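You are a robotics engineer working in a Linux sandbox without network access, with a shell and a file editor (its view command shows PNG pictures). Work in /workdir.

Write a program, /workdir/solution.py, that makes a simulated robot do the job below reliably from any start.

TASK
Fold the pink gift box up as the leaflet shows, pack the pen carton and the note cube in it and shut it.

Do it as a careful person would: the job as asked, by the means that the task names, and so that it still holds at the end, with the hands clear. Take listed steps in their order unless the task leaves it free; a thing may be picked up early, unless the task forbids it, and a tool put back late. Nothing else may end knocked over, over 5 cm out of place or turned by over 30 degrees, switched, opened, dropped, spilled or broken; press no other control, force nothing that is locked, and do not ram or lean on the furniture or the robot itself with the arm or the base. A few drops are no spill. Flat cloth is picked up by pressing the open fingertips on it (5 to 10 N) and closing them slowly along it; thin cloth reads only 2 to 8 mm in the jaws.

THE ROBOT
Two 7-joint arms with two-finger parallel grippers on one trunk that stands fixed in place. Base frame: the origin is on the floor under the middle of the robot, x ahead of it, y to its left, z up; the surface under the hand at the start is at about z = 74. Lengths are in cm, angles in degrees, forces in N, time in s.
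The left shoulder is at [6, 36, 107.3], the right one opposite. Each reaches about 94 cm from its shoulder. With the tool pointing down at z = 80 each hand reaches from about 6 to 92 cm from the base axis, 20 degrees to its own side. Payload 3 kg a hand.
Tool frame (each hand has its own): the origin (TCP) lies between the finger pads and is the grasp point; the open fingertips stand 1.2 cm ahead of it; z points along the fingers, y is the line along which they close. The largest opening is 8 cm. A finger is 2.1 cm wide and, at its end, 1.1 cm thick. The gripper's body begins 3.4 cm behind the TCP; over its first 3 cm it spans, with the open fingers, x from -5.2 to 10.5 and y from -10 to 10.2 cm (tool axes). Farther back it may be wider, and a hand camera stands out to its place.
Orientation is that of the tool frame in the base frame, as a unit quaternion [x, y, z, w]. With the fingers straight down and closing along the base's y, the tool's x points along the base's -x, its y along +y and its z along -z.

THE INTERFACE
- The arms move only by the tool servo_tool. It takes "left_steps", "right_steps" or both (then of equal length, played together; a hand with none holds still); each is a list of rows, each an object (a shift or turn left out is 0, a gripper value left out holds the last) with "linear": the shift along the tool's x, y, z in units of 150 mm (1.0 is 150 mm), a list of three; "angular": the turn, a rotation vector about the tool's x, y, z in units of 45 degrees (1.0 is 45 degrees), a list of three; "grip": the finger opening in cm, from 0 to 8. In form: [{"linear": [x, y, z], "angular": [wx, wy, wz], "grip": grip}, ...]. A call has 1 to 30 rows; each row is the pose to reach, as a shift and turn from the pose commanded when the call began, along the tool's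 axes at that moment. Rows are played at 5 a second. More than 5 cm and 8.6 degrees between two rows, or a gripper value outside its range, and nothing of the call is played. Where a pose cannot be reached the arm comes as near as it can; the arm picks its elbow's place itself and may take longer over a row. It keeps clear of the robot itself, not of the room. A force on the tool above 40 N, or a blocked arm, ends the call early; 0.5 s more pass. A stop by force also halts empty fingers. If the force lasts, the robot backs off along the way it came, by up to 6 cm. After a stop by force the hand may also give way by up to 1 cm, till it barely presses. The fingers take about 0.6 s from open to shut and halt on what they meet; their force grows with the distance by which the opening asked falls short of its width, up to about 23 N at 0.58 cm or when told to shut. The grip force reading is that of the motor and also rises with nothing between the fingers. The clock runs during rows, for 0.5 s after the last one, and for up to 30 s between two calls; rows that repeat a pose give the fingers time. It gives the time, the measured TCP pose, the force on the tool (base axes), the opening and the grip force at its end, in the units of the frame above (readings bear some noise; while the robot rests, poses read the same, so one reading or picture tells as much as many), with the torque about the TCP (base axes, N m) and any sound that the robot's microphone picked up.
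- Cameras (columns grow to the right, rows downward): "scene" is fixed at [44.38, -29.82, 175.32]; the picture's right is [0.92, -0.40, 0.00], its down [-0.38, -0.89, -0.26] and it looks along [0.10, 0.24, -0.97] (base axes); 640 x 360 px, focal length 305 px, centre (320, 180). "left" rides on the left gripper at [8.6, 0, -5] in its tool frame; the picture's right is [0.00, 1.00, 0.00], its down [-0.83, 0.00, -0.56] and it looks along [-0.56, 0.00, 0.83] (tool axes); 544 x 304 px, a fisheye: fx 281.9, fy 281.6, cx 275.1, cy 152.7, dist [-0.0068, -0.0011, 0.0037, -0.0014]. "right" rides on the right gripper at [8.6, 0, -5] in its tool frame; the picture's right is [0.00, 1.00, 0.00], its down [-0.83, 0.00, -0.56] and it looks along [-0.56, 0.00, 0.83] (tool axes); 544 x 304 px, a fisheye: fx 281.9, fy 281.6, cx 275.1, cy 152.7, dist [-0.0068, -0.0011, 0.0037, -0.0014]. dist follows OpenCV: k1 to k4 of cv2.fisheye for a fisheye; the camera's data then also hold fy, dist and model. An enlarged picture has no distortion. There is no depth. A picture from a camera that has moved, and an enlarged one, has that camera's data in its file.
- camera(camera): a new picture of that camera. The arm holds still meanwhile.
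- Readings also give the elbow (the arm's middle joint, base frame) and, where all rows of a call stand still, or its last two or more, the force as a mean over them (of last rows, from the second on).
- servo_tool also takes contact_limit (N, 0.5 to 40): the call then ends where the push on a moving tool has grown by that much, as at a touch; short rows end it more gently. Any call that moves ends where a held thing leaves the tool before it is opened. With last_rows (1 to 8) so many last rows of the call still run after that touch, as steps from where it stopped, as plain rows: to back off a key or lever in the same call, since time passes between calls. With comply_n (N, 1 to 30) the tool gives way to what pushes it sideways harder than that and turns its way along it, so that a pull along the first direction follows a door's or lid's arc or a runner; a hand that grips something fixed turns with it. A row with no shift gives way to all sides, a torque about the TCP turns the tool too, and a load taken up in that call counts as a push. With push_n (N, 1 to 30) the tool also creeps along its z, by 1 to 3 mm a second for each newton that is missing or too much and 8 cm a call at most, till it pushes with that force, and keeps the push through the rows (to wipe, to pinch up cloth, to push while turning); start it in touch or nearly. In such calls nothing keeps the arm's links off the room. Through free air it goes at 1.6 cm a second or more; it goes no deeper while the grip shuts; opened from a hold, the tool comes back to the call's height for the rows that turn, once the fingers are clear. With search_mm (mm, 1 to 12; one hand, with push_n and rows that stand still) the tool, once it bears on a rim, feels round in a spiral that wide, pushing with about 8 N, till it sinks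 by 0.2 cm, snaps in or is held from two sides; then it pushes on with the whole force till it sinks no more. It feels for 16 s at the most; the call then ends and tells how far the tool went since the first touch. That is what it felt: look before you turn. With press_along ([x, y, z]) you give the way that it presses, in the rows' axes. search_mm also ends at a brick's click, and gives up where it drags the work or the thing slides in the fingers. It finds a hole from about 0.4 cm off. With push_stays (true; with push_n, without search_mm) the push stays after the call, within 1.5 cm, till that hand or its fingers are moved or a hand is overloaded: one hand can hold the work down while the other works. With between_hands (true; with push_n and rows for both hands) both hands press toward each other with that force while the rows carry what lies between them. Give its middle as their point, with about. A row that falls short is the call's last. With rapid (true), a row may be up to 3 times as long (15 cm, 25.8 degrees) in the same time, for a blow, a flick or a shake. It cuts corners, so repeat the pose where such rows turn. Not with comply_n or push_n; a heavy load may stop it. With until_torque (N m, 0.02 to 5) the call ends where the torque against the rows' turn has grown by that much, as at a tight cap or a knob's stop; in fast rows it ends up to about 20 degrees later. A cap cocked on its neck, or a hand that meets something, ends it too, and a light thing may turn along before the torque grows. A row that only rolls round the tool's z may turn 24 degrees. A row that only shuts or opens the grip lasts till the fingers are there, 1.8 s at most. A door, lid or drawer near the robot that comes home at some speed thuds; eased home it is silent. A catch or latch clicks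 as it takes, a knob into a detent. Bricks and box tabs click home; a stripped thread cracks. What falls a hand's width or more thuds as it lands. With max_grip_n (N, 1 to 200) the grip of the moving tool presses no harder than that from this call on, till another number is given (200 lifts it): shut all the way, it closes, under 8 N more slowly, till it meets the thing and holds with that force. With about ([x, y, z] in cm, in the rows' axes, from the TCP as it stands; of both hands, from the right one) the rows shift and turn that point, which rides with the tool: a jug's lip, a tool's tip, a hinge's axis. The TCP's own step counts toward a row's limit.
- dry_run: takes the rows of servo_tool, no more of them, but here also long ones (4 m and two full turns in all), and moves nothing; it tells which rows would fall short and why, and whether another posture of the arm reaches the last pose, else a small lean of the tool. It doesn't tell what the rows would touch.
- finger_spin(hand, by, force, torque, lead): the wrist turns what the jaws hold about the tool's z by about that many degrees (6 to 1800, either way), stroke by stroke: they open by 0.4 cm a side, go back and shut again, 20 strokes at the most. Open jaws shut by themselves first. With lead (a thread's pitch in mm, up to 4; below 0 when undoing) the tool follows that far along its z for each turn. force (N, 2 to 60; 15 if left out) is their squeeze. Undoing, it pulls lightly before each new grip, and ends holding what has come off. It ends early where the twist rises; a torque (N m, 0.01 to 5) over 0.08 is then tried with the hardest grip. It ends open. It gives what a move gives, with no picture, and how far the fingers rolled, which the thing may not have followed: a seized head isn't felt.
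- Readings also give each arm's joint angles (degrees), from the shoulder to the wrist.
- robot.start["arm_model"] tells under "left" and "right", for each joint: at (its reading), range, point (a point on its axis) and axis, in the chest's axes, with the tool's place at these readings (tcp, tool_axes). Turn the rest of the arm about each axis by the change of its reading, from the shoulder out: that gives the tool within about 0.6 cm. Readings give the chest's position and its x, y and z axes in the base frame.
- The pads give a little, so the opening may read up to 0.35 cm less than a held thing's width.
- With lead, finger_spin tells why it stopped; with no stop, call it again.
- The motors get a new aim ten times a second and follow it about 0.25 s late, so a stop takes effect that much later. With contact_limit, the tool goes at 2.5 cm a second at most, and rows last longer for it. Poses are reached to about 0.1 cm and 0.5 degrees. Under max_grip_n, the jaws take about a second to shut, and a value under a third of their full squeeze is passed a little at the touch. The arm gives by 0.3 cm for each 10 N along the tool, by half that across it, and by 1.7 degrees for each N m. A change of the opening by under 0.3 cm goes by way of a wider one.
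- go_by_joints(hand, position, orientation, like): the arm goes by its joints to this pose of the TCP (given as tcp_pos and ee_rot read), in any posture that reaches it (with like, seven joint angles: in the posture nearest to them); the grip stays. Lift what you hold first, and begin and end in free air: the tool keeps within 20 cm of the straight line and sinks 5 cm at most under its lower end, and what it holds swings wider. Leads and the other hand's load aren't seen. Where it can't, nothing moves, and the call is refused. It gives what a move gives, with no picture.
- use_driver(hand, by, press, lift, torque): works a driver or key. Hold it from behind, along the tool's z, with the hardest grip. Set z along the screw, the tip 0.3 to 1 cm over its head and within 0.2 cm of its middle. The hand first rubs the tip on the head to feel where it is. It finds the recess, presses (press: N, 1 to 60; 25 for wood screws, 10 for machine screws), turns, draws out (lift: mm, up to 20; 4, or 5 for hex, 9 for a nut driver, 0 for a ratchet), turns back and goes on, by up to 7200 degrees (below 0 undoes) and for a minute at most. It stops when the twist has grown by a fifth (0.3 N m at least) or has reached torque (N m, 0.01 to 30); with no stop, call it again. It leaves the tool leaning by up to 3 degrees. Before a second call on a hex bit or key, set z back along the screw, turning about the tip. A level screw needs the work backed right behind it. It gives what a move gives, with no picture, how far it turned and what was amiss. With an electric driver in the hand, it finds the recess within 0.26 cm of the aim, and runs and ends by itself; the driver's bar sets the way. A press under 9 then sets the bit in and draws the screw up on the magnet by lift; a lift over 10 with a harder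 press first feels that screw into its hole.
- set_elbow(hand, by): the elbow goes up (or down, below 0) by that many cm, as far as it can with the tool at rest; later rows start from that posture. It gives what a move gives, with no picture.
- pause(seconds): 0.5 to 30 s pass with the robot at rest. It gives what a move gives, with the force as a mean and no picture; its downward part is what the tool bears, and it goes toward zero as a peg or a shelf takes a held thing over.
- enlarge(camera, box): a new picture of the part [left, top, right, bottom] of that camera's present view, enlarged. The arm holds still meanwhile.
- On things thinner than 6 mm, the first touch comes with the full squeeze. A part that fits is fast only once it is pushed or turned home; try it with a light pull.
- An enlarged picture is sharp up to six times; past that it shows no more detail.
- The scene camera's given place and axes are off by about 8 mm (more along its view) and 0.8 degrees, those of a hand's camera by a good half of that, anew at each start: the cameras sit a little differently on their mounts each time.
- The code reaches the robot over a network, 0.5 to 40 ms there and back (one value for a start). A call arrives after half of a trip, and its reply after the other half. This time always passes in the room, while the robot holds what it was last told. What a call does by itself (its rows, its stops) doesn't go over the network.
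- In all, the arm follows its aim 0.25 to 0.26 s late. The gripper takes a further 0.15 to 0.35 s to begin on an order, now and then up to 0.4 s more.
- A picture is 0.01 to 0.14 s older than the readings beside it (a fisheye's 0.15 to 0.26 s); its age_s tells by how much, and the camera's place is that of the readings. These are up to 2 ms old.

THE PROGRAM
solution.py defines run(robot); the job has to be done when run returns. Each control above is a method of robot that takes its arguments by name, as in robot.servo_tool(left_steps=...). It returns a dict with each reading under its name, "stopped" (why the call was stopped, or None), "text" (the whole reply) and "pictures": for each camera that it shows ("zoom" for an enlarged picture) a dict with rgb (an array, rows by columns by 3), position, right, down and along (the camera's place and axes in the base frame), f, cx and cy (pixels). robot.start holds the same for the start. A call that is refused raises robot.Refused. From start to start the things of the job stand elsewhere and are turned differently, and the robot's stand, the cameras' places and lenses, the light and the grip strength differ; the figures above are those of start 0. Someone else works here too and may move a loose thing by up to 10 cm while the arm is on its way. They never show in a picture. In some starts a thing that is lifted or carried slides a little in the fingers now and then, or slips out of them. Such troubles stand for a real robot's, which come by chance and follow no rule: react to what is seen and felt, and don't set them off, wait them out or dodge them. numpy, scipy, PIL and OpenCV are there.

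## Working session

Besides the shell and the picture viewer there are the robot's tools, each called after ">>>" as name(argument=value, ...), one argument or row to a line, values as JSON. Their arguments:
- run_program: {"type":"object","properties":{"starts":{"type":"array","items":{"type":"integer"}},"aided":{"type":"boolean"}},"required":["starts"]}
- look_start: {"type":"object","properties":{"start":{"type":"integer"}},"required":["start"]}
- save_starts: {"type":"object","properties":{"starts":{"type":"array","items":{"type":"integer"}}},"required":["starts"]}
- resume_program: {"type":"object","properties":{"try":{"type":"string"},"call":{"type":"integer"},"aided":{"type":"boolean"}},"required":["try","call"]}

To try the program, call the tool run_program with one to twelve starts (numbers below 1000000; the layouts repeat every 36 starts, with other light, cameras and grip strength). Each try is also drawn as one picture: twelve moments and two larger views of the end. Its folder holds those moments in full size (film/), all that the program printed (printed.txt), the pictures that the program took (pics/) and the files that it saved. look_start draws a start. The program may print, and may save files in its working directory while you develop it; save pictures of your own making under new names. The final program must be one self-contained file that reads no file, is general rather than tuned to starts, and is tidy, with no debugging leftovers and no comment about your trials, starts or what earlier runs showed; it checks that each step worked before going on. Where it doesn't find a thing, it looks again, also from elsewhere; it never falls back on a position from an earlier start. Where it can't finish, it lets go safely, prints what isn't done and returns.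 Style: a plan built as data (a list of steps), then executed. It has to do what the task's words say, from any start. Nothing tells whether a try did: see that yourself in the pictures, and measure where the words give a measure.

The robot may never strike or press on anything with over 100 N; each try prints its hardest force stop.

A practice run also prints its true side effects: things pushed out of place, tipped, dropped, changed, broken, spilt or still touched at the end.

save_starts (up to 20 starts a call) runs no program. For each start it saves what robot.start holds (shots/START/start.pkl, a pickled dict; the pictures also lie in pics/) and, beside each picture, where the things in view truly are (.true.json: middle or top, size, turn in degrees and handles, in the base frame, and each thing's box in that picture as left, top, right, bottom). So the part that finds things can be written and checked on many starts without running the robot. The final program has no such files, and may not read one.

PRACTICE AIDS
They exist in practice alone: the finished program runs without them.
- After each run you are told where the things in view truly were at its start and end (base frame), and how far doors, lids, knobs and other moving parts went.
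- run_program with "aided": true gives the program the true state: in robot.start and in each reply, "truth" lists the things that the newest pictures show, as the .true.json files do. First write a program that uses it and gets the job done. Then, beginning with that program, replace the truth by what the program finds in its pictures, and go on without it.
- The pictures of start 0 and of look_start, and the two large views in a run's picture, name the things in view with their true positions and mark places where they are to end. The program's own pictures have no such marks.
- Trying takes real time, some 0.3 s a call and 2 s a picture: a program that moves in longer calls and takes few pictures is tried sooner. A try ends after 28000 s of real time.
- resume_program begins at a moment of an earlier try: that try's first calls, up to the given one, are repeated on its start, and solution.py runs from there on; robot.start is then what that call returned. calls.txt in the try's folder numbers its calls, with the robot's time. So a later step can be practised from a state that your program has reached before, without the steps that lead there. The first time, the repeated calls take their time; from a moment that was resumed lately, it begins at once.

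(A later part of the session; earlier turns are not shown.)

```bash
cd /workdir; cat src/d_job.py
```

```text
# ---------------------------------------------------------------- what is known of the scene

ROOM = Place(0.0, 0.0, SQUARE)
GRASP_DEPTH = 0.95
HAND_OUTLINES = [dense([(-x0, -y, 0), (x1, -y, 0), (x1, y, 0), (-x0, y, 0)], 3)
                 for x0, x1, y in ((2.5, 2.5, 10.3), (5.5, 11, 2), (5, 5, 5))]


class Job:
    def __init__(self, robot):
        self.robot, self.arms = robot, Arms(robot)
        self.mounts = {LEFT: np.zeros(6), RIGHT: np.zeros(6), "scene": np.zeros(6)}
        self.box, self.folds, self.anchor = None, {}, None
        self.items = {}
        self.table = self.furniture = self.front = None
        self.edge_place = self.flat_place = self.work_place = None

    def at(self, u, v, z, turn=None, grip=None, frame=None):
        """A Way given in the box frame."""
        frame = frame or self.box
        return Way(frame.point((u, v, z)), turn and about("z", frame.yaw) * turn, grip)

    def look(self, camera):
        name = NAME.get(camera, camera)
        return View(self.robot.camera(camera=name)["pictures"][name], self.mounts[camera])

    def look_with_both(self):
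        return [self.look(side) for side in SIDES]

    def overview(self, x, y, height, spread, outward):
        """Pictures from both hands, held high on either side of a spot."""
        self.arms.settle({side: [self.at(side * spread - y, x, height, upright(side, 0) if outward else FACING, 8, ROOM)]
                          for side in SIDES})
        return self.look_with_both()

    def locate_blank(self, views):
        place, _, share = fit_box(self.box, {}, {}, views)
        if share < 0.6:
            score, place = search_blank(views + [self.look("scene")])
            place, _, share = fit_box(place, {}, {}, views)
        require(share > 0.5, "the flat box is not in sight")
        self.box = place


def first_gap(line, coordinates):
    """The coordinate at which a line of map cells first leaves the table."""
    return coordinates[np.argmin(np.append(line[:-1], False))]


def survey(job):
    """Find the blank, the two things and the free part of the table, and calibrate the hand cameras."""
    views = [View(job.robot.start["pictures"][NAME.get(camera, camera)], mount) for camera, mount in job.mounts.items()]
    for x, y in ((38, 0), (50, 12), (50, -12)):
        first = job.overview(x, y, 36, 24, outward=False)
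        views += first + [job.look("scene")]
        score, job.box = search_blank(views)
        if score > 0.6:
            break
    require(score > 0.6, "the flat box is not in sight")
    x, y, _ = job.box.point((0, 4, 0))
    second = job.overview(min(x, 62), np.clip(y, -10, 15), 28, 23, outward=True)
    third = job.overview(min(x - 2, 62), np.clip(y, -10, 15), 16, 16, outward=False)
    views += second + third
    job.box = search_blank(second)[1]
    job.box, share = calibrate(job.box, first + second + third, job.mounts)
    require(share > 0.6, "the flat box does not match its pattern")

    blank = footprint(box_faces(job.box, {}, (0, 0, 200))) > 0
    job.table = table_top(views, blank)
    row, column = np.searchsorted(MAP_X, x), np.searchsorted(MAP_Y, y)
    own = table_top(second, blank)
    front = np.median([first_gap(own[row::-1, c], MAP_X[row::-1]) for c in range(column - 50, column + 50)]) + CELL / 2
    rows = np.flatnonzero((MAP_X > front + 8) & (MAP_X < front + 32))
    left = np.median([first_gap(job.table[r, column:], MAP_Y[column:]) for r in rows])
    right = np.percentile([first_gap(job.table[r, column::-1], MAP_Y[column::-1]) for r in rows], 70)
    middle = min(max(0.0, right + 51), left - 36)
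    back = np.percentile([first_gap(job.table[row:, c], MAP_X[row:]) for c in np.flatnonzero(abs(MAP_Y - middle) < 14)], 30)
    job.furniture = ~job.table & (MAP[..., 0] > front + 6) & (MAP[..., 1] < left - 4)
    job.furniture = ndimage.binary_opening(job.furniture, np.ones((5, 5)))
    job.front, job.edge_place = front, Place(np.clip(38.5, front + 8.4, front + 9.6), middle, SQUARE)
    job.flat_place = Place(max(front + 6, min(47.0, back - 36)), middle, SQUARE)
    job.work_place = Place(max(front + 7.5, min(50.0, back - 29)), middle, SQUARE)
    for item in ITEMS:
        job.items[item] = find_item(job, item, views)


# ---------------------------------------------------------------- the pen carton and the note cube

def find_item(job, item, views):
    """Search these pictures for the item; failing that, look again from other places."""
    for x, y in ((None, None), (45, -item.hand * 12), (62, -item.hand * 12), (50, item.hand * 8)):
        if x is not None:
            views = job.overview(x, y, 36, 24, outward=False) + [job.look("scene")]
        score, place = search_item(item, views, job.table)
        if score > 0.5:
            return place
    raise Failed(f"the {item.name} is not in sight")


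def grasp_turn(job, item, place, roll, lean):
    """Of the ways to straddle the item, the one clear of the furniture and nearest to the given roll."""
    furniture = ndimage.binary_dilation(job.furniture, iterations=4)

    def cost(heading):
        own = tilt_and_roll(item.hand, upright(*cos_sin(heading)))[2]
        body = footprint([Place(place.x, place.y, heading).point(outline) for outline in HAND_OUTLINES])
        return abs(own - roll) + 1000 * (not -80 < own < 200) + 3 * (furniture & (body > 0)).sum()

    heading = min(place.yaw + np.arange(0, 360, item.period), key=cost)
    return upright(*cos_sin(heading)) * about("y", -lean)


def needed_lean(job, item, place, roll):
    """How far the hand must lean about its closing line to reach the item."""
    turn = grasp_turn(job, item, place, roll, 0)
    out = np.array([place.x, place.y]) - SHOULDER[item.hand]
    share = -turn.apply([1, 0, 0])[:2] @ out / np.linalg.norm(out)
    lacking = max(0.0, np.linalg.norm(out) - EASY_REACH) / HAND_LENGTH
    return np.sign(share) * np.degrees(np.arcsin(min(0.55, lacking / max(abs(share), 0.3))))


def holding(job, item):
    return abs(job.arms.gap(item.hand) - item.size[1] + 0.1) < 0.45


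def hover_over(job, item, roll, lean):
    """Bring the open hand over the item, following it if it has been moved."""
    arms, side = job.arms, item.hand
    for _ in range(5):
        place = job.items[item]
        tilt = max(lean, needed_lean(job, item, place, roll), key=abs)
        turn = grasp_turn(job, item, place, roll, tilt)
        above = Way(place.point((0, 0, 1)) - 12 * turn.apply([0, 0, 1]), turn, 8)
        arms.stage(side, Way(np.append(above.tip[:2], max(above.tip[2], arms.aim[side].tip[2])), turn, 8), above)
        view = job.look(side)
        score, seen = search_item(item, [view], job.table)
        seen, share = fit_item(item, seen, [view])
        if score < 0.5 or share < 0.4:
            job.items[item] = find_item(job, item, [view, job.look("scene")])
            continue
        job.items[item] = seen
        if seen.distance(place) < 2.5 and abs(wrapped(seen.yaw - place.yaw, item.period)) < 15:
            return about("z", wrapped(seen.yaw - place.yaw, item.period)) * turn, tilt
    raise Failed(f"the {item.name} cannot be made out")


def pick_up(job, item, roll, lean=0.0, off_middle=0.0):
    """Grasp the item, this far from its middle on the camera's side, and lift it a little. Gives the hand's lean."""
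    arms, side = job.arms, item.hand
    for _ in range(4):
        turn, tilt = hover_over(job, item, roll, lean)
        spot = job.items[item].point((0, 0, 0)) + off_middle * turn.apply([1, 0, 0]) * (1, 1, 0)
        arms.move(side, Way(spot + (0, 0, 4.5), turn))
        if arms.move(side, Way(spot + (0, 0, item.size[2] - GRASP_DEPTH)), speed=1.5, contact_limit=8):
            arms.grip(side, 0)
            if holding(job, item) and arms.move(side, Way(spot + (0, 0, 4.5)), speed=2) and holding(job, item):
                return tilt
        arms.grip(side, 8)
        arms.move(side, arms.shifted(side, (0, 0, 10)))
    raise Failed(f"the {item.name} cannot be picked up")


def free_spot(job, item, taken):
    """Where the item can wait, off the taken cells: where it lies, or else the nearest such place."""
    now, work = job.items[item], job.work_place
    room = ndimage.distance_transform_edt(~job.furniture) * CELL
    handy = (room > 7.5) & (item.hand * (work.y - MAP[..., 1]) > 22)
    handy &= np.linalg.norm(MAP - SHOULDER[item.hand], axis=-1) < EASY_REACH
    outline = block_faces(item.size)[0]
    cell = np.searchsorted(MAP_X, now.x), np.searchsorted(MAP_Y, now.y)
    if handy[cell] and room[cell] > 11 and not (taken & (footprint([now.point(outline)]) > 0)).any():
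        return now
    barred = ndimage.binary_dilation(taken, iterations=2) | ~ndimage.binary_erosion(job.table, iterations=2)
    spots = []
    for yaw in (0, 90):
        shape = footprint([Place(0, 0, yaw).point(outline)], (-8, -8), (33, 33))
        free = handy & (cv2.dilate(barred.astype(np.uint8), shape) == 0)
        spots += [(np.hypot(x - now.x, y - now.y) + 0.15 * x + 8 * max(0, 12 - own), Place(x, y, yaw))
                  for (x, y), own in zip(MAP[free], room[free])]
    require(spots, f"there is no room for the {item.name}")
    return min(spots)[1]


def taken_cells(job):
    """The cells that the blank and the low-reaching hands will pass over."""
    route = blank_route(job)
    faces = [face for place in route[:-4:3] + route[-4:] for face in box_faces(place, {}, (0, 0, 200))]
    aside, behind = abs(MAP[..., 1] - job.work_place.y), MAP[..., 0] - job.work_place.x
    lanes = (aside < 35.5) & (behind < 12) | (aside < 25) & (behind < 16)
    return ndimage.binary_dilation(footprint(faces) > 0, iterations=7) | lanes


def set_aside(job, item):
    """Move the item out of the way of the folding, unless it already is."""
    arms, side = job.arms, item.hand
    for _ in range(4):
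        spot = free_spot(job, item, taken_cells(job))
        if spot is job.items[item]:
            return
        lean = pick_up(job, item, 20)
        turn = grasp_turn(job, item, spot, tilt_and_roll(side, arms.aim[side].turn)[2], lean)
        if arms.move(side, Way(spot.point((0, 0, 4)), turn), speed=3) and holding(job, item):
            arms.move(side, Way(spot.point((0, 0, item.size[2] - GRASP_DEPTH + 0.05))), speed=1, contact_limit=6)
        arms.grip(side, 8)
        arms.stage(side, arms.shifted(side, (0, 0, 14)))
        view = job.look(side)
        job.items[item] = fit_item(item, find_item(job, item, [view]), [view])[0]
        if job.items[item].distance(spot) < 1.2:
            return
    raise Failed(f"the {item.name} cannot be set aside")


# ---------------------------------------------------------------- bringing the blank to the table's edge

BLANK_MIDDLE = (0, 5, 0)
FINGER, SKIM = 1.3, 0.13
PUSH_POINTS = [((-17.8, 5.55), (0, -1)), ((18.5, -5.45), (0, 1)), ((8.2, 24.8), (-1, 0)),
               ((-14.87, -8.6), (1, 0)), ((11.3, -11.1), (0, 1)), ((13.25, 18.5), (-1, 0))]
PIVOTS = [(u, v, 0) for u in (-7, -3.5, 0, 3.5, 7) for v in (-3, 0.5, 4, 8.5, 14)]
Turn = namedtuple("Turn", "side pivot finger push places")


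def turned(place, pivot, angle):
    yaw = place.yaw + angle
    return Place(*(place.point(pivot) - Place(0, 0, yaw).point(pivot))[:2], yaw)


def plan_turn(job, box):
    """The best stroke for turning the blank toward square: one hand is the pivot, the other pushes an edge round.

    A fingertip that grazes the table jams when it moves away from its shoulder, so the stroke ends before it would.
    PUSH_POINTS holds points of the outline with the way to push there, for a turn to the left.
    """
    needed = wrapped(SQUARE - box.yaw)
    side = LEFT if needed > 0 else RIGHT
    goal, turns = job.edge_place.point(BLANK_MIDDLE), []
    leeway = max(2.0, abs(box.point(BLANK_MIDDLE)[1] - goal[1]))
    for (point, push), pivot in product(PUSH_POINTS, PIVOTS):
        point, push = (np.array([-side * u, v, 0]) for u, v in (point, push))
        finger, pin, places = point - FINGER * push, box.point(pivot), []
        if -side * np.cross(point - pivot, push)[2] < 14 or pin[0] < job.front + 3:
            continue
        for angle in sweep(0, needed, 2):
            place = turned(box, pivot, angle)
            arm, out = place.point(finger) - pin, place.point(finger)[:2] - SHOULDER[side]
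            away = side * (arm[1] * out[0] - arm[0] * out[1]) / np.linalg.norm(arm) / np.linalg.norm(out)
            if away > -0.15 or np.linalg.norm(out) > EASY_REACH + 4 or -side * arm[1] < 17:
                break
            places.append(place)
            off = place.point(BLANK_MIDDLE) - goal
            cost = 12 * max(0, 1.5 - off[0]) + 8 * max(0, off[0] - 9, abs(off[1]) - leeway) + np.linalg.norm(off) - abs(angle)
            if abs(angle) >= min(10, abs(needed)):
                turns.append((cost - 15 * (angle == needed), Turn(side, pivot, finger, push, places[:])))
    require(turns, "the flat box cannot be turned from where it lies")
    return min(turns, key=lambda entry: entry[0])[1]


def askew(box):
    return abs(wrapped(box.yaw - SQUARE)) > 7


def pull_goal(job, box):
    """Where a pull can take the square blank: to the edge, and toward the middle as far as the fingertips slide."""
    slant = 2 * max(0.0, box.x - job.edge_place.x)
    return job.edge_place._replace(y=box.y + np.clip(job.edge_place.y - box.y, -slant, slant))


def blank_route(job):
    """The places that the blank will pass on its way to the edge and from there to the working place."""
    places = [job.box]
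    while askew(places[-1]):
        places += plan_turn(job, places[-1]).places
    return places + [pull_goal(job, places[-1]), job.flat_place, job.work_place]


def fingertip(side, point, height):
    """Shut fingers whose lowest corner is at this height over a point of the table."""
    turn = reaching(side, point) * about("z", SQUARE) * upright(side, 0)
    return Way(np.array([*point[:2], TABLE + height + corner_drop(turn)]), turn, 0)


def set_fingertips_down(job, points):
    """Lower both hands till they hover at these points, unless a last look shows that the blank has been moved."""
    arms, before = job.arms, job.box
    arms.settle({side: [fingertip(side, points[side], 12)] for side in SIDES})
    for side in SIDES:
        arms.ease(side)
    job.locate_blank(job.look_with_both())
    if not job.box.same_as(before):
        return False
    arms.settle({side: [fingertip(side, points[side], 1.2)] for side in SIDES})
    arms.settle({side: [fingertip(side, points[side], 0.55)] for side in SIDES}, 0.3)
    return True


def skim(job, paths):
    """Lead fingertips through these points, clear of the table but below the card's top, trimming their height often."""
    arms, count = job.arms, len(next(iter(paths.values())))
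    cuts = [0, 1, 2, *range(4, count, 4), count]
    for first, last in zip(cuts, cuts[1:]):
        ways = {side: [fingertip(side, point, SKIM) for point in path[first:last]] for side, path in paths.items()}
        if not arms.together(ways, 0.45, contact_limit=15):
            return
        for side in paths:
            high = arms.pose(side).tip[2] - arms.aim[side].tip[2]
            if high > 0.08 and arms.force(side)[2] > 3:
                return
            arms.aim[side].tip[2] += 0.8 * high


def line(start, end, step=0.8):
    return np.linspace(start, end, max(3, len(sweep(0, np.linalg.norm(np.subtract(end, start)), step))))


def turn_blank(job):
    side, pivot, finger, push, places = plan_turn(job, job.box)
    start, pin = job.box.point(finger - 1.4 * push), job.box.point(pivot)
    if set_fingertips_down(job, {side: start, -side: pin}):
        job.arms.move(-side, fingertip(-side, pin, CARD - 0.2), speed=0.2)
        job.box = places[-1]
        skim(job, {side: [*line(start, places[0].point(finger)), *(place.point(finger) for place in places[1:])]})


def pull_blank(job):
    """Draw the blank forward with a fingertip behind each side flap, which also squares it."""
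    goal = pull_goal(job, job.box)
    x = max(job.box.point((side * 17.5, 8.2, 0))[0] for side in SIDES)
    y = job.box.point((0, x - job.box.x, 0))[1]
    starts = {side: (x, y - side * 17.5) for side in SIDES}
    if set_fingertips_down(job, starts):
        job.box = goal
        paths = [line(starts[side], goal.point((side * 17.5, 6.65, 0))[:2]) for side in SIDES]
        count = max(map(len, paths))
        skim(job, {side: np.linspace(path[0], path[-1], count) for side, path in zip(SIDES, paths)})


def push_blank_back(job):
    """Push on the front wall's edge, from beyond the table, when too much of the blank hangs over."""
    arms, goal = job.arms, job.box._replace(x=job.edge_place.x)
    arms.stage(RIGHT, job.at(14, -10, 13, upright(0.5, 1), 6), job.at(0, -13, 4, upright(0, 1)))
    arms.move(RIGHT, job.at(0, -13, -0.5), job.at(0, -12.45, -0.5, frame=goal), STILL, speed=0.6)
    arms.move(RIGHT, job.at(0, -13, 1, frame=goal), job.at(0, -13, 10, frame=goal), job.at(14, -8, 13, upright(0.5, 1)))
    job.box = goal


def slide_to_edge(job):
    """Turn the blank square and slide it till its front wall hangs over the table's edge."""
    arms = job.arms
    for _ in range(14):
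        if askew(job.box):
            stroke = turn_blank
        elif job.box.x > min(job.edge_place.x + 0.8, job.front + 10):
            stroke = pull_blank
        elif job.box.x < min(job.edge_place.x - 0.6, max(job.front + 6, 37)):
            stroke = push_blank_back
        else:
            return
        with suppress(Blocked):
            stroke(job)
        arms.settle({side: [arms.shifted(side, (0, 0, max(0, TABLE + 12 - arms.aim[side].tip[2]))),
                            fingertip(side, job.box.point(BLANK_MIDDLE) - (0, side * 19, 0), 14)] for side in SIDES})
        job.locate_blank(job.look_with_both())
    raise Failed("the flat box cannot be slid to the table's edge")
```

```bash
cd /workdir; cat src/e_fold.py
```

```text
# ---------------------------------------------------------------- helpers for folding

def stand_by(job, *sides):
    """Bring hands that are clear of the box to their waiting places beside it."""
    job.arms.settle({side: [job.at(side * 27, -5, 24, FACING, 8)] for side in sides})
    for side in sides:
        job.arms.ease(side)


def measure(job, sides, doubts=(), otherwise=()):
    """Update the box's place, and the creases in doubt, from these hands' pictures. Tells whether it had stayed put.

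    otherwise lists crease angles that the box may have in place of the expected ones.
    """
    before, views = job.box, [job.look(side) for side in sides]

    def best_fit(*places):
        fits = [fit_box(place, {**job.folds, **folds}, dict(doubts), views) for place in places for folds in ({}, *otherwise)]
        return max(fits, key=lambda fit: fit[2])

    fit = best_fit(before)
    if fit[2] < 0.55 and not job.anchor:
        fit = best_fit(before, search_box(before, job.folds, views + [job.look("scene")]))
    require(fit[2] > 0.3, "the box is not where and as it should be")
    job.box, job.folds, _ = fit
    return job.box.same_as(before)


def press(job, side, u, v, turn, opening):
    """Pin the card to the table with both fingertips."""
    arms = job.arms
    touching = CARD + corner_drop(turn, opening)
    arms.stage(side, job.at(u, v, 4, turn, opening), job.at(u, v, touching + 1))
    for depth in (0.7, 0.9, 1.1):
        arms.move(side, job.at(u, v, touching - depth), STILL, speed=0.4)
        if arms.force(side)[2] > 12:
            return
    raise Failed("the fingertips found nothing to press on")


class Anchor:
    """A hand that holds the box by its front wall, with the fingertips this far from the middle and from the crease."""

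    def __init__(self, job, side, u, lean, out=2.4):
        self.job, self.side, self.u, self.lean, self.out = job, side, u, lean, out
        self.frame = job.box

    def way(self, angle, tilt=0.0, lift=0.0, out=None, grip=None):
        """The hand on the wall at this angle, with the floor tilted up about its back crease."""
        (c, s), (wall_c, wall_s), out = cos_sin(tilt), cos_sin(tilt + angle), out or self.out
        return self.job.at(self.side * self.u, HALF_DEPTH * (1 - 2 * c) - out * wall_c,
                           CARD / 2 + lift + 2 * HALF_DEPTH * s + out * wall_s,
                           along_wall(self.side, tilt + angle, self.lean), grip, self.frame)

    def take(self, angle):
        """Straddle the wall and grip it, after a last look with the other hand from close by."""
        arms = self.job.arms
        for _ in range(4):
            self.frame = self.job.box
            arms.stage(self.side, self.way(angle, out=7.8, grip=4))
            if not measure(self.job, [-self.side]):
                continue
            self.frame = self.job.box
            arms.move(self.side, self.way(angle), speed=1.5, contact_limit=15)
            arms.grip(self.side, 0)
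            if self.holds():
                self.job.anchor = self
                return
            self.let_go(angle)
        raise Failed("the front wall cannot be gripped")

    def holds(self):
        return 0.12 < self.job.arms.gap(self.side) < 0.5

    def bend(self, start, end, lift=-0.3):
        self.job.arms.move(self.side, *(self.way(angle, lift=lift) for angle in sweep(start, end, 6)), STILL)

    def carry(self, angle, place):
        self.job.arms.move(self.side, self.way(angle, lift=0.1))
        self.job.box = self.frame = place
        self.job.arms.move(self.side, self.way(angle, lift=0.1), STILL, speed=1.2)

    def let_go(self, angle, opening=4):
        self.job.arms.move(self.side, self.way(angle))
        self.job.arms.grip(self.side, opening)
        self.job.arms.move(self.side, self.way(angle, out=8), speed=2)
        self.job.anchor = None


# ---------------------------------------------------------------- front and back wall

def under_front_wall(job, angle, pitch):
    """Fingertips that push the front wall from outside while it stands at this angle."""
    (c, s), (pitch_c, pitch_s) = cos_sin(angle), cos_sin(pitch)
    along, outward = np.array([-c, s]), np.array([-s, -c])
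    edge = (-HALF_DEPTH, CARD / 2) + WALL * along + CARD / 2 * outward
    tip = edge + 1.3 * (np.array([pitch_c, -pitch_s]) if angle < pitch else -along) - 1.05 * np.array([pitch_s, pitch_c])
    return job.at(0, *tip, from_front(pitch))


def break_front_crease(job):
    """Lift the overhanging front wall from below while the floor is pinned.

    Near the robot's body the lifting hand has to be steeper. It meets the edge from straight below, so as not to wedge it.
    """
    arms, side = job.arms, LEFT if job.box.y > 9 else RIGHT
    pitch = np.interp(job.box.x, (35.5, 37.3, 40.5), (62, 57, 45))
    pinning = upright(0, 1) * about("y", -20)
    arms.settle({-side: [job.at(-side * 26, 10, 14, upright(-side, 0), 6)],
                 side: [job.at(side * 9, 3, 14, upright(0, 1), 3), job.at(0, -7, 11), job.at(0, -14, 4, from_front(pitch))]})
    arms.move(-side, job.at(-side * 12, 10, 12, upright(0, 1)), job.at(0, 2, 6, pinning))
    press(job, -side, 0, 0.5, pinning, 6)
    measure(job, [side])
    below = under_front_wall(job, 0, pitch)
    below = below._replace(tip=below.tip - (0, 0, 1))
    arms.stage(side, below._replace(tip=below.tip - 4 * below.turn.apply([0, 0, 1])), below, speed=2)
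    rising = [under_front_wall(job, angle, np.interp(angle, (0, 30, 100), (pitch, 45, 35))) for angle in sweep(0, 100, 5)]
    arms.move(side, *rising[:5], speed=0.3)
    arms.move(side, *rising[5:], STILL, STILL, *rising[:9:-2], job.at(0, -13, 4, from_front(48)), speed=2)
    arms.move(-side, arms.shifted(-side, (0, 0, 1.5)), job.at(-side * 10, 8, 10, upright(0, 1)), job.at(-side * 25, 6, 18, upright(-side, 0), 8))
    arms.settle({-side: [], side: [job.at(0, -13, 9), job.at(side * 3, -6, 14, upright(0, 1)), job.at(side * 10, 3, 16),
                                   job.at(side * 20, 4, 18, upright(side, 0), 8)]})
    job.folds["front"] = 48
    measure(job, SIDES, {"front": 10})
    require(job.folds["front"] > 35, "the front wall has not come up")


def carry_blank_in(job):
    """Take the raised front wall and carry the blank onto the table; grip anew if that has swung the elbow inward."""
    arms, anchor = job.arms, Anchor(job, RIGHT, 7.5, 11)
    for again in (False, True):
        angle = max(job.folds["front"], np.interp(job.box.x, (36, 39), (58, 50)))
        arms.ease(RIGHT)
        arms.move(RIGHT, job.at(12, -10, 14, grip=4))
        anchor.take(angle)
        anchor.bend(angle, 62, lift=0.1)
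        anchor.carry(62, job.flat_place)
        if again or arms.twist(RIGHT, UPPER_ARM) < 55:
            break
        anchor.let_go(angle)
        arms.stage(RIGHT, job.at(12, -10, 14), job.at(20, 4, 18, upright(1, 0)))
    job.folds["front"] = 62


def break_back_crease(job):
    """Pin the back wall and swing the floor up by the front wall, so that the lid no longer lies flat."""
    arms, anchor = job.arms, job.anchor
    pinning = about("y", -16) * upright(0, 1) * about("y", -15)
    arms.move(LEFT, job.at(-14, 8, 11, upright(-1, 1), 0), job.at(-8, 9, 6, pinning))
    press(job, LEFT, -8, 9, pinning, 0)

    def swing(start, end):
        return [anchor.way(62 - 0.18 * tilt, tilt, lift=0.15) for tilt in sweep(start, end, 5)]

    with suppress(OutOfReach):
        arms.move(RIGHT, *swing(0, 60), *[STILL] * 3)
    arms.move(RIGHT, *swing(50, 25))
    arms.move(LEFT, arms.shifted(LEFT, (0, 0, 2)), speed=1)
    arms.move(LEFT, job.at(-10, 8, 16, upright(-1, 1), 8), job.at(-18, 0, 20, upright(-1, 0)))
    arms.stage(RIGHT, *swing(25, 0))
    job.folds["back"] = 21
    measure(job, [LEFT], {"back": 8})
    require(job.folds["back"] > 13, "the back wall has not come up")


def on_front_edge(job, angle, above=0.0):
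    c, s = cos_sin(angle)
    return job.at(-7.5, -HALF_DEPTH - WALL * c - 0.45, WALL * s - 0.15 * c + above, upright(-1, 0), 0)


def set_front_wall(job):
    """Press the front wall far over and hold it, so that it springs back to about upright."""
    arms, anchor = job.arms, job.anchor
    anchor.bend(62, 120, lift=0.15)
    arms.stage(LEFT, on_front_edge(job, 120, 5), on_front_edge(job, 120, 1))
    arms.move(LEFT, on_front_edge(job, 120), STILL, speed=0.4)
    anchor.let_go(120, opening=2.5)
    pinning = along_wall(RIGHT, 90, 12)
    arms.move(RIGHT, job.at(18.5, 0, 10, pinning, 7), speed=2)
    arms.move(LEFT, *(on_front_edge(job, angle) for angle in sweep(120, 143, 4)), STILL)
    press(job, RIGHT, 18.5, 1, pinning, 7)
    arms.wait(14)
    arms.move(LEFT, *(on_front_edge(job, angle) for angle in sweep(143, 84, 6)), on_front_edge(job, 84, 5))
    job.folds["front"] = 82


def behind_flap(job, angle, gap=0.0):
    """Fingertips behind the far edge of the blank while back wall and lid stand at this angle."""
    c, s = cos_sin(angle)
    length = np.interp(angle, (80, 100), (21.85, 20.25))
    way = job.at(-3, HALF_DEPTH + length * c + 1.2 + gap, 20.25 * s + np.interp(angle, (45, 55), (-1.05, 0.15)), FACING, 0)
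    return way._replace(turn=reaching(LEFT, way.tip) * way.turn)


def set_back_wall(job):
    """Push lid and back wall far over and hold them, while the other hand still pins the blank."""
    arms = job.arms
    start = behind_flap(job, job.folds["back"] - 3, gap=1.2)
    arms.move(LEFT, job.at(-10, 10, 18, upright(-1, -1)), start._replace(tip=start.tip + (0, 0, 9)))
    arms.stage(LEFT, start)
    arms.move(LEFT, *(behind_flap(job, angle) for angle in (*sweep(job.folds["back"] - 3, 130, 5), *sweep(133, 148, 3))))
    arms.wait(12)
    arms.move(LEFT, *(behind_flap(job, angle) for angle in sweep(145, 70, 5)), job.at(-3, 17, 25), job.at(-27, 14, 25))
    arms.move(RIGHT, arms.shifted(RIGHT, (0, 0, 3)), job.at(24, -4, 16, upright(1, 0)))
    job.folds["back"] = 76
    stand_by(job, LEFT, RIGHT)
    measure(job, SIDES, {"front": 8, "back": 8, "lid": 5})
    require(job.folds["front"] > 68 and job.folds["back"] > 66, "front and back wall do not stand")
    job.folds["front"] = 82


def hold_box(job, side, u, lean, out):
    """Take the front wall with this hand, stand it upright and bring the box square to its working place."""
    anchor = Anchor(job, side, u, lean, out)
    angle = job.folds["front"]
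    job.arms.move(side, job.at(side * 22, -12, 20, upright(side, 0), 4), job.at(side * u, -12, 13))
    anchor.take(angle)
    anchor.bend(angle, 88, lift=0.1)
    anchor.carry(88, job.work_place)
    anchor.bend(88, 88)
    job.folds["front"] = 88
    measure(job, [-side], {"back": 4})


def release_box(job):
    anchor, side = job.anchor, job.anchor.side
    anchor.let_go(88)
    job.arms.move(side, job.at(side * anchor.u, -13, 14, upright(side, 0)), job.at(side * 22, -12, 20))
    measure_afresh(job)


def measure_afresh(job):
    """With both hands back at their waiting places, see where the box now is."""
    stand_by(job, LEFT, RIGHT)
    measure(job, SIDES, {"back": 3, "lid": 8})


# ---------------------------------------------------------------- the sides

def at_ear(job, side, end, angle, wall, opening):
    """One finger outside an ear that stands at this angle. end is -1 for the front ear, 1 for the back ear."""
    (wall_c, wall_s), (c, s) = cos_sin(wall), cos_sin(angle)
    along, inward = np.array([0, end * wall_c, wall_s]), np.array([0, -end * wall_s, wall_c])
    out = np.array([side, 0, 0])
    u, v, z = (side * 9.49, end * HALF_DEPTH, CARD / 2) + 1.7 * along + (3.7 * c + 0.15 * s) * out + (3.7 * s - 0.15 * c) * inward
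    return job.at(u + side * 0.6, v - end * opening / 2, max(1.7, z - 0.7), from_side(side, 35), opening)


def fold_ears(job, side):
    """Turn the front ear and the back ear in, first one by one and then both together."""
    arms, back = job.arms, job.folds["back"]

    def outside(way, out, up=0.0):
        return way._replace(tip=job.box.point(job.box.local(way.tip) + (side * out, 0, up)))

    start = at_ear(job, side, -1, -25, 88, 3)
    arms.move(side, job.at(side * 27, -7, 18, from_side(side, 60), 3), outside(start, 6, 8))
    arms.stage(side, outside(start, 4))
    arms.move(side, start, *(at_ear(job, side, -1, angle, 88, 3) for angle in sweep(-20, 70, 10)), *[STILL] * 4)
    start = at_ear(job, side, 1, -25, back, 7)
    arms.move(side, job.at(side * 17, -1, 2), job.at(side * 17, 1, 2, grip=7), outside(start, 4), start, speed=3)
    arms.move(side, *(at_ear(job, side, 1, angle, back, np.interp(angle, (0, 50), (7, 2))) for angle in sweep(-20, 80, 10)),
              *[STILL] * 3)
    arms.move(side, job.at(side * 16.5, 1, 2), job.at(side * 16.5, 0.2, 2, grip=8), *[STILL] * 3, speed=3)
    deepest = 8.7 if back < 82 else 9.6
    arms.move(side, *(job.at(side * u, 0.2, 1.8, grip=np.interp(u, (10.3, 13), (5.4, 8))) for u in sweep(14, deepest, 0.7)), STILL)
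    arms.wait(4)
    arms.move(side, job.at(side * 16, 0, 2.5, grip=4.4), job.at(side * 25, -3.6, 4, from_side(side, 45), 0), speed=2)
    job.folds.update({("front ear", side): 60, ("back ear", side): 55})


def press_ears_home(job, side):
    """Bend both ears much further, for a side whose walls can no longer give way to the rising side wall."""
    arms, turn = job.arms, from_front(75) * about("z", 180)
    arms.move(side, job.at(side * 28, -3, 12, from_side(side, 70)), job.at(side * 26, -2, 12, turn))
    for v, z, deepest, leaving in ((-2.6, 2.4, 9.8, (15, 2.6)), (1.9, 3.0, 7.0, (7.4, 7))):
        arms.stage(side, job.at(side * 15, v, z))
        arms.move(side, job.at(side * 11, v, z), speed=2)
        with suppress(OutOfReach):
            arms.move(side, job.at(side * deepest, v, z), speed=0.4, contact_limit=7)
        arms.wait(4)
        arms.move(side, job.at(side * leaving[0], v, leaving[1]), speed=1)
    arms.move(side, job.at(side * 26, -2, 12), job.at(side * 28, -3, 12, from_side(side, 70)),
              job.at(side * 25, -3.6, 4, from_side(side, 45)))
    job.folds.update({("front ear", side): 75, ("back ear", side): 75})


def under_side_wall(job, side, angle):
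    """Fingertips that push the end of the side flap from outside while it stands at this angle."""
    (c, s), half = cos_sin(angle), np.sqrt(0.5)
    along = np.array([c, s])
    edge = (HALF_WIDTH, CARD / 2) + 11.6 * along + CARD / 2 * np.array([s, -c])
    u, z = edge - 1.5 * (np.array([half, half]) if angle < 45 else along) + 1.05 * np.array([half, -half])
    return job.at(side * u, -3.3, max(z, 1.1), from_side(side, 45))


def raise_side(job, side, wall):
    """Tip the box to get a finger under the side flap, set the box down and swing the flap up.

    wall is the angle at which the front wall is held meanwhile.
    """
    arms, anchor = job.arms, job.anchor
    anchor.bend(88, wall, lift=0)
    tipping = [anchor.way(wall - min(4, 85 - wall) * tilt / 20, tilt) for tilt in sweep(0, 20, 5)]
    arms.move(-side, *tipping)
    arms.stage(side, job.at(side * 24.5, -3.5, 4), job.at(side * 24, -3.5, 1.1), speed=2)
    arms.move(side, job.at(side * 21.1, -3.5, 1.1), speed=1)
    arms.move(-side, *tipping[::-1], anchor.way(wall, lift=-0.25), STILL)
    arms.move(side, *(under_side_wall(job, side, angle) for angle in sweep(16, 88, 4)), *[STILL] * 3,
              *(under_side_wall(job, side, angle) for angle in sweep(80, 40, 10)), job.at(side * 24, -3, 9))
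    job.folds["outer", side] = 37
    measure(job, [side], {("outer", side): 8}, [{("outer", side): angle} for angle in (0, 18)])
    require(job.folds["outer", side] > 25, "the side wall has not come up")


def over_side(job, side, pad, z, opening=4.6):
    """Jaws across the side wall, with the inner finger's pad at this distance from the middle."""
    return job.at(side * (pad + opening / 2), -1, z, FACING, opening)


def fold_inner_wall(job, side, wall):
    """Bring the side flap upright with the inner finger and bend its upper half over into the box."""
    arms = job.arms
    rising = [over_side(job, side, HALF_WIDTH + 1.25 + 11.5 * c, 11.5 * s - 1.15) for c, s in map(cos_sin, sweep(25, 85, 5))]
    arms.move(side, job.at(side * 28, -2, 12, from_side(side, 75), 4.6))
    arms.stage(side, job.at(side * 27, -1, 11, FACING))
    arms.move(side, *rising)
    job.anchor.bend(wall, 88)
    arms.move(side, *(over_side(job, side, *spot) for spot in ((10.85, 10.3), (9.3, 10), (7.9, 9.1), (7, 7.8), (6.7, 6.8))),
              speed=0.6)


def steady_lid(job, side):
    """Let go of the front wall and push lid and back wall upright, so that the back ear lies low."""
    arms = job.arms
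    job.anchor.let_go(88)
    turn = upright(side, 0) * about("y", -10)
    arms.move(side, job.at(side * 14, -8, 14, turn, 0), job.at(side * 14, -4, 26), job.at(side * 10, 18, 26))
    arms.stage(side, job.at(side * 6.5, 18, 18))
    arms.move(side, job.at(side * 6.5, 12, 19.5), job.at(side * 6.5, 6.6, 20), STILL, speed=1)


def lock_side(job, side):
    """Push the inner wall down and pinch the double wall low, till its tabs click into the floor."""
    arms = job.arms
    down = [over_side(job, side, *spot) for spot in ((6.4, 5.6), (6.3, 4.8), (6.3, 4), (6.4, 2.6))]
    require(arms.move(side, *down, speed=0.4, contact_limit=15), "the inner wall does not go down")
    arms.move(side, *(over_side(job, side, 10.5 - opening, 2.6, opening) for opening in (4, 3.5, 3, 3, 3)))
    clicks = arms.clicks
    for squeeze in (5, 3, 8, 4):
        arms.move(side, over_side(job, side, 7.4, 1.5, 3), speed=0.4)
        arms.move(side, *[job.at(side * 9.3, -1, 1.5, grip=0)] * 10, max_grip_n=FULL_GRIP)
        arms.move(side, *[Way(grip=0)] * 3, job.at(side * 9.4, -1, 0.95), STILL, speed=0.15, max_grip_n=squeeze)
        arms.move(side, *[Way(grip=3)] * 5, max_grip_n=FULL_GRIP)
        if arms.clicks > clicks:
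            break
    require(arms.clicks > clicks, "the tabs do not click home")
    arms.move(side, job.at(side * 9.4, -1, 8), job.at(side * 24, -5, 14), speed=2)
    stand_by(job, side)
    job.folds.update({(name, side): angle for name, angle in
                      (("front ear", 89), ("back ear", 89), ("outer", 90), ("rim", 80), ("inner", 100))})
    job.folds.update(front=87, back=87, lid=4)
    measure(job, [side], {"back": 3})


def leave_lid(job, side):
    job.arms.move(side, job.at(side * 6.5, 11, 20), job.at(side * 6.5, 11, 26), job.at(side * 27, 4, 26), speed=3)
```

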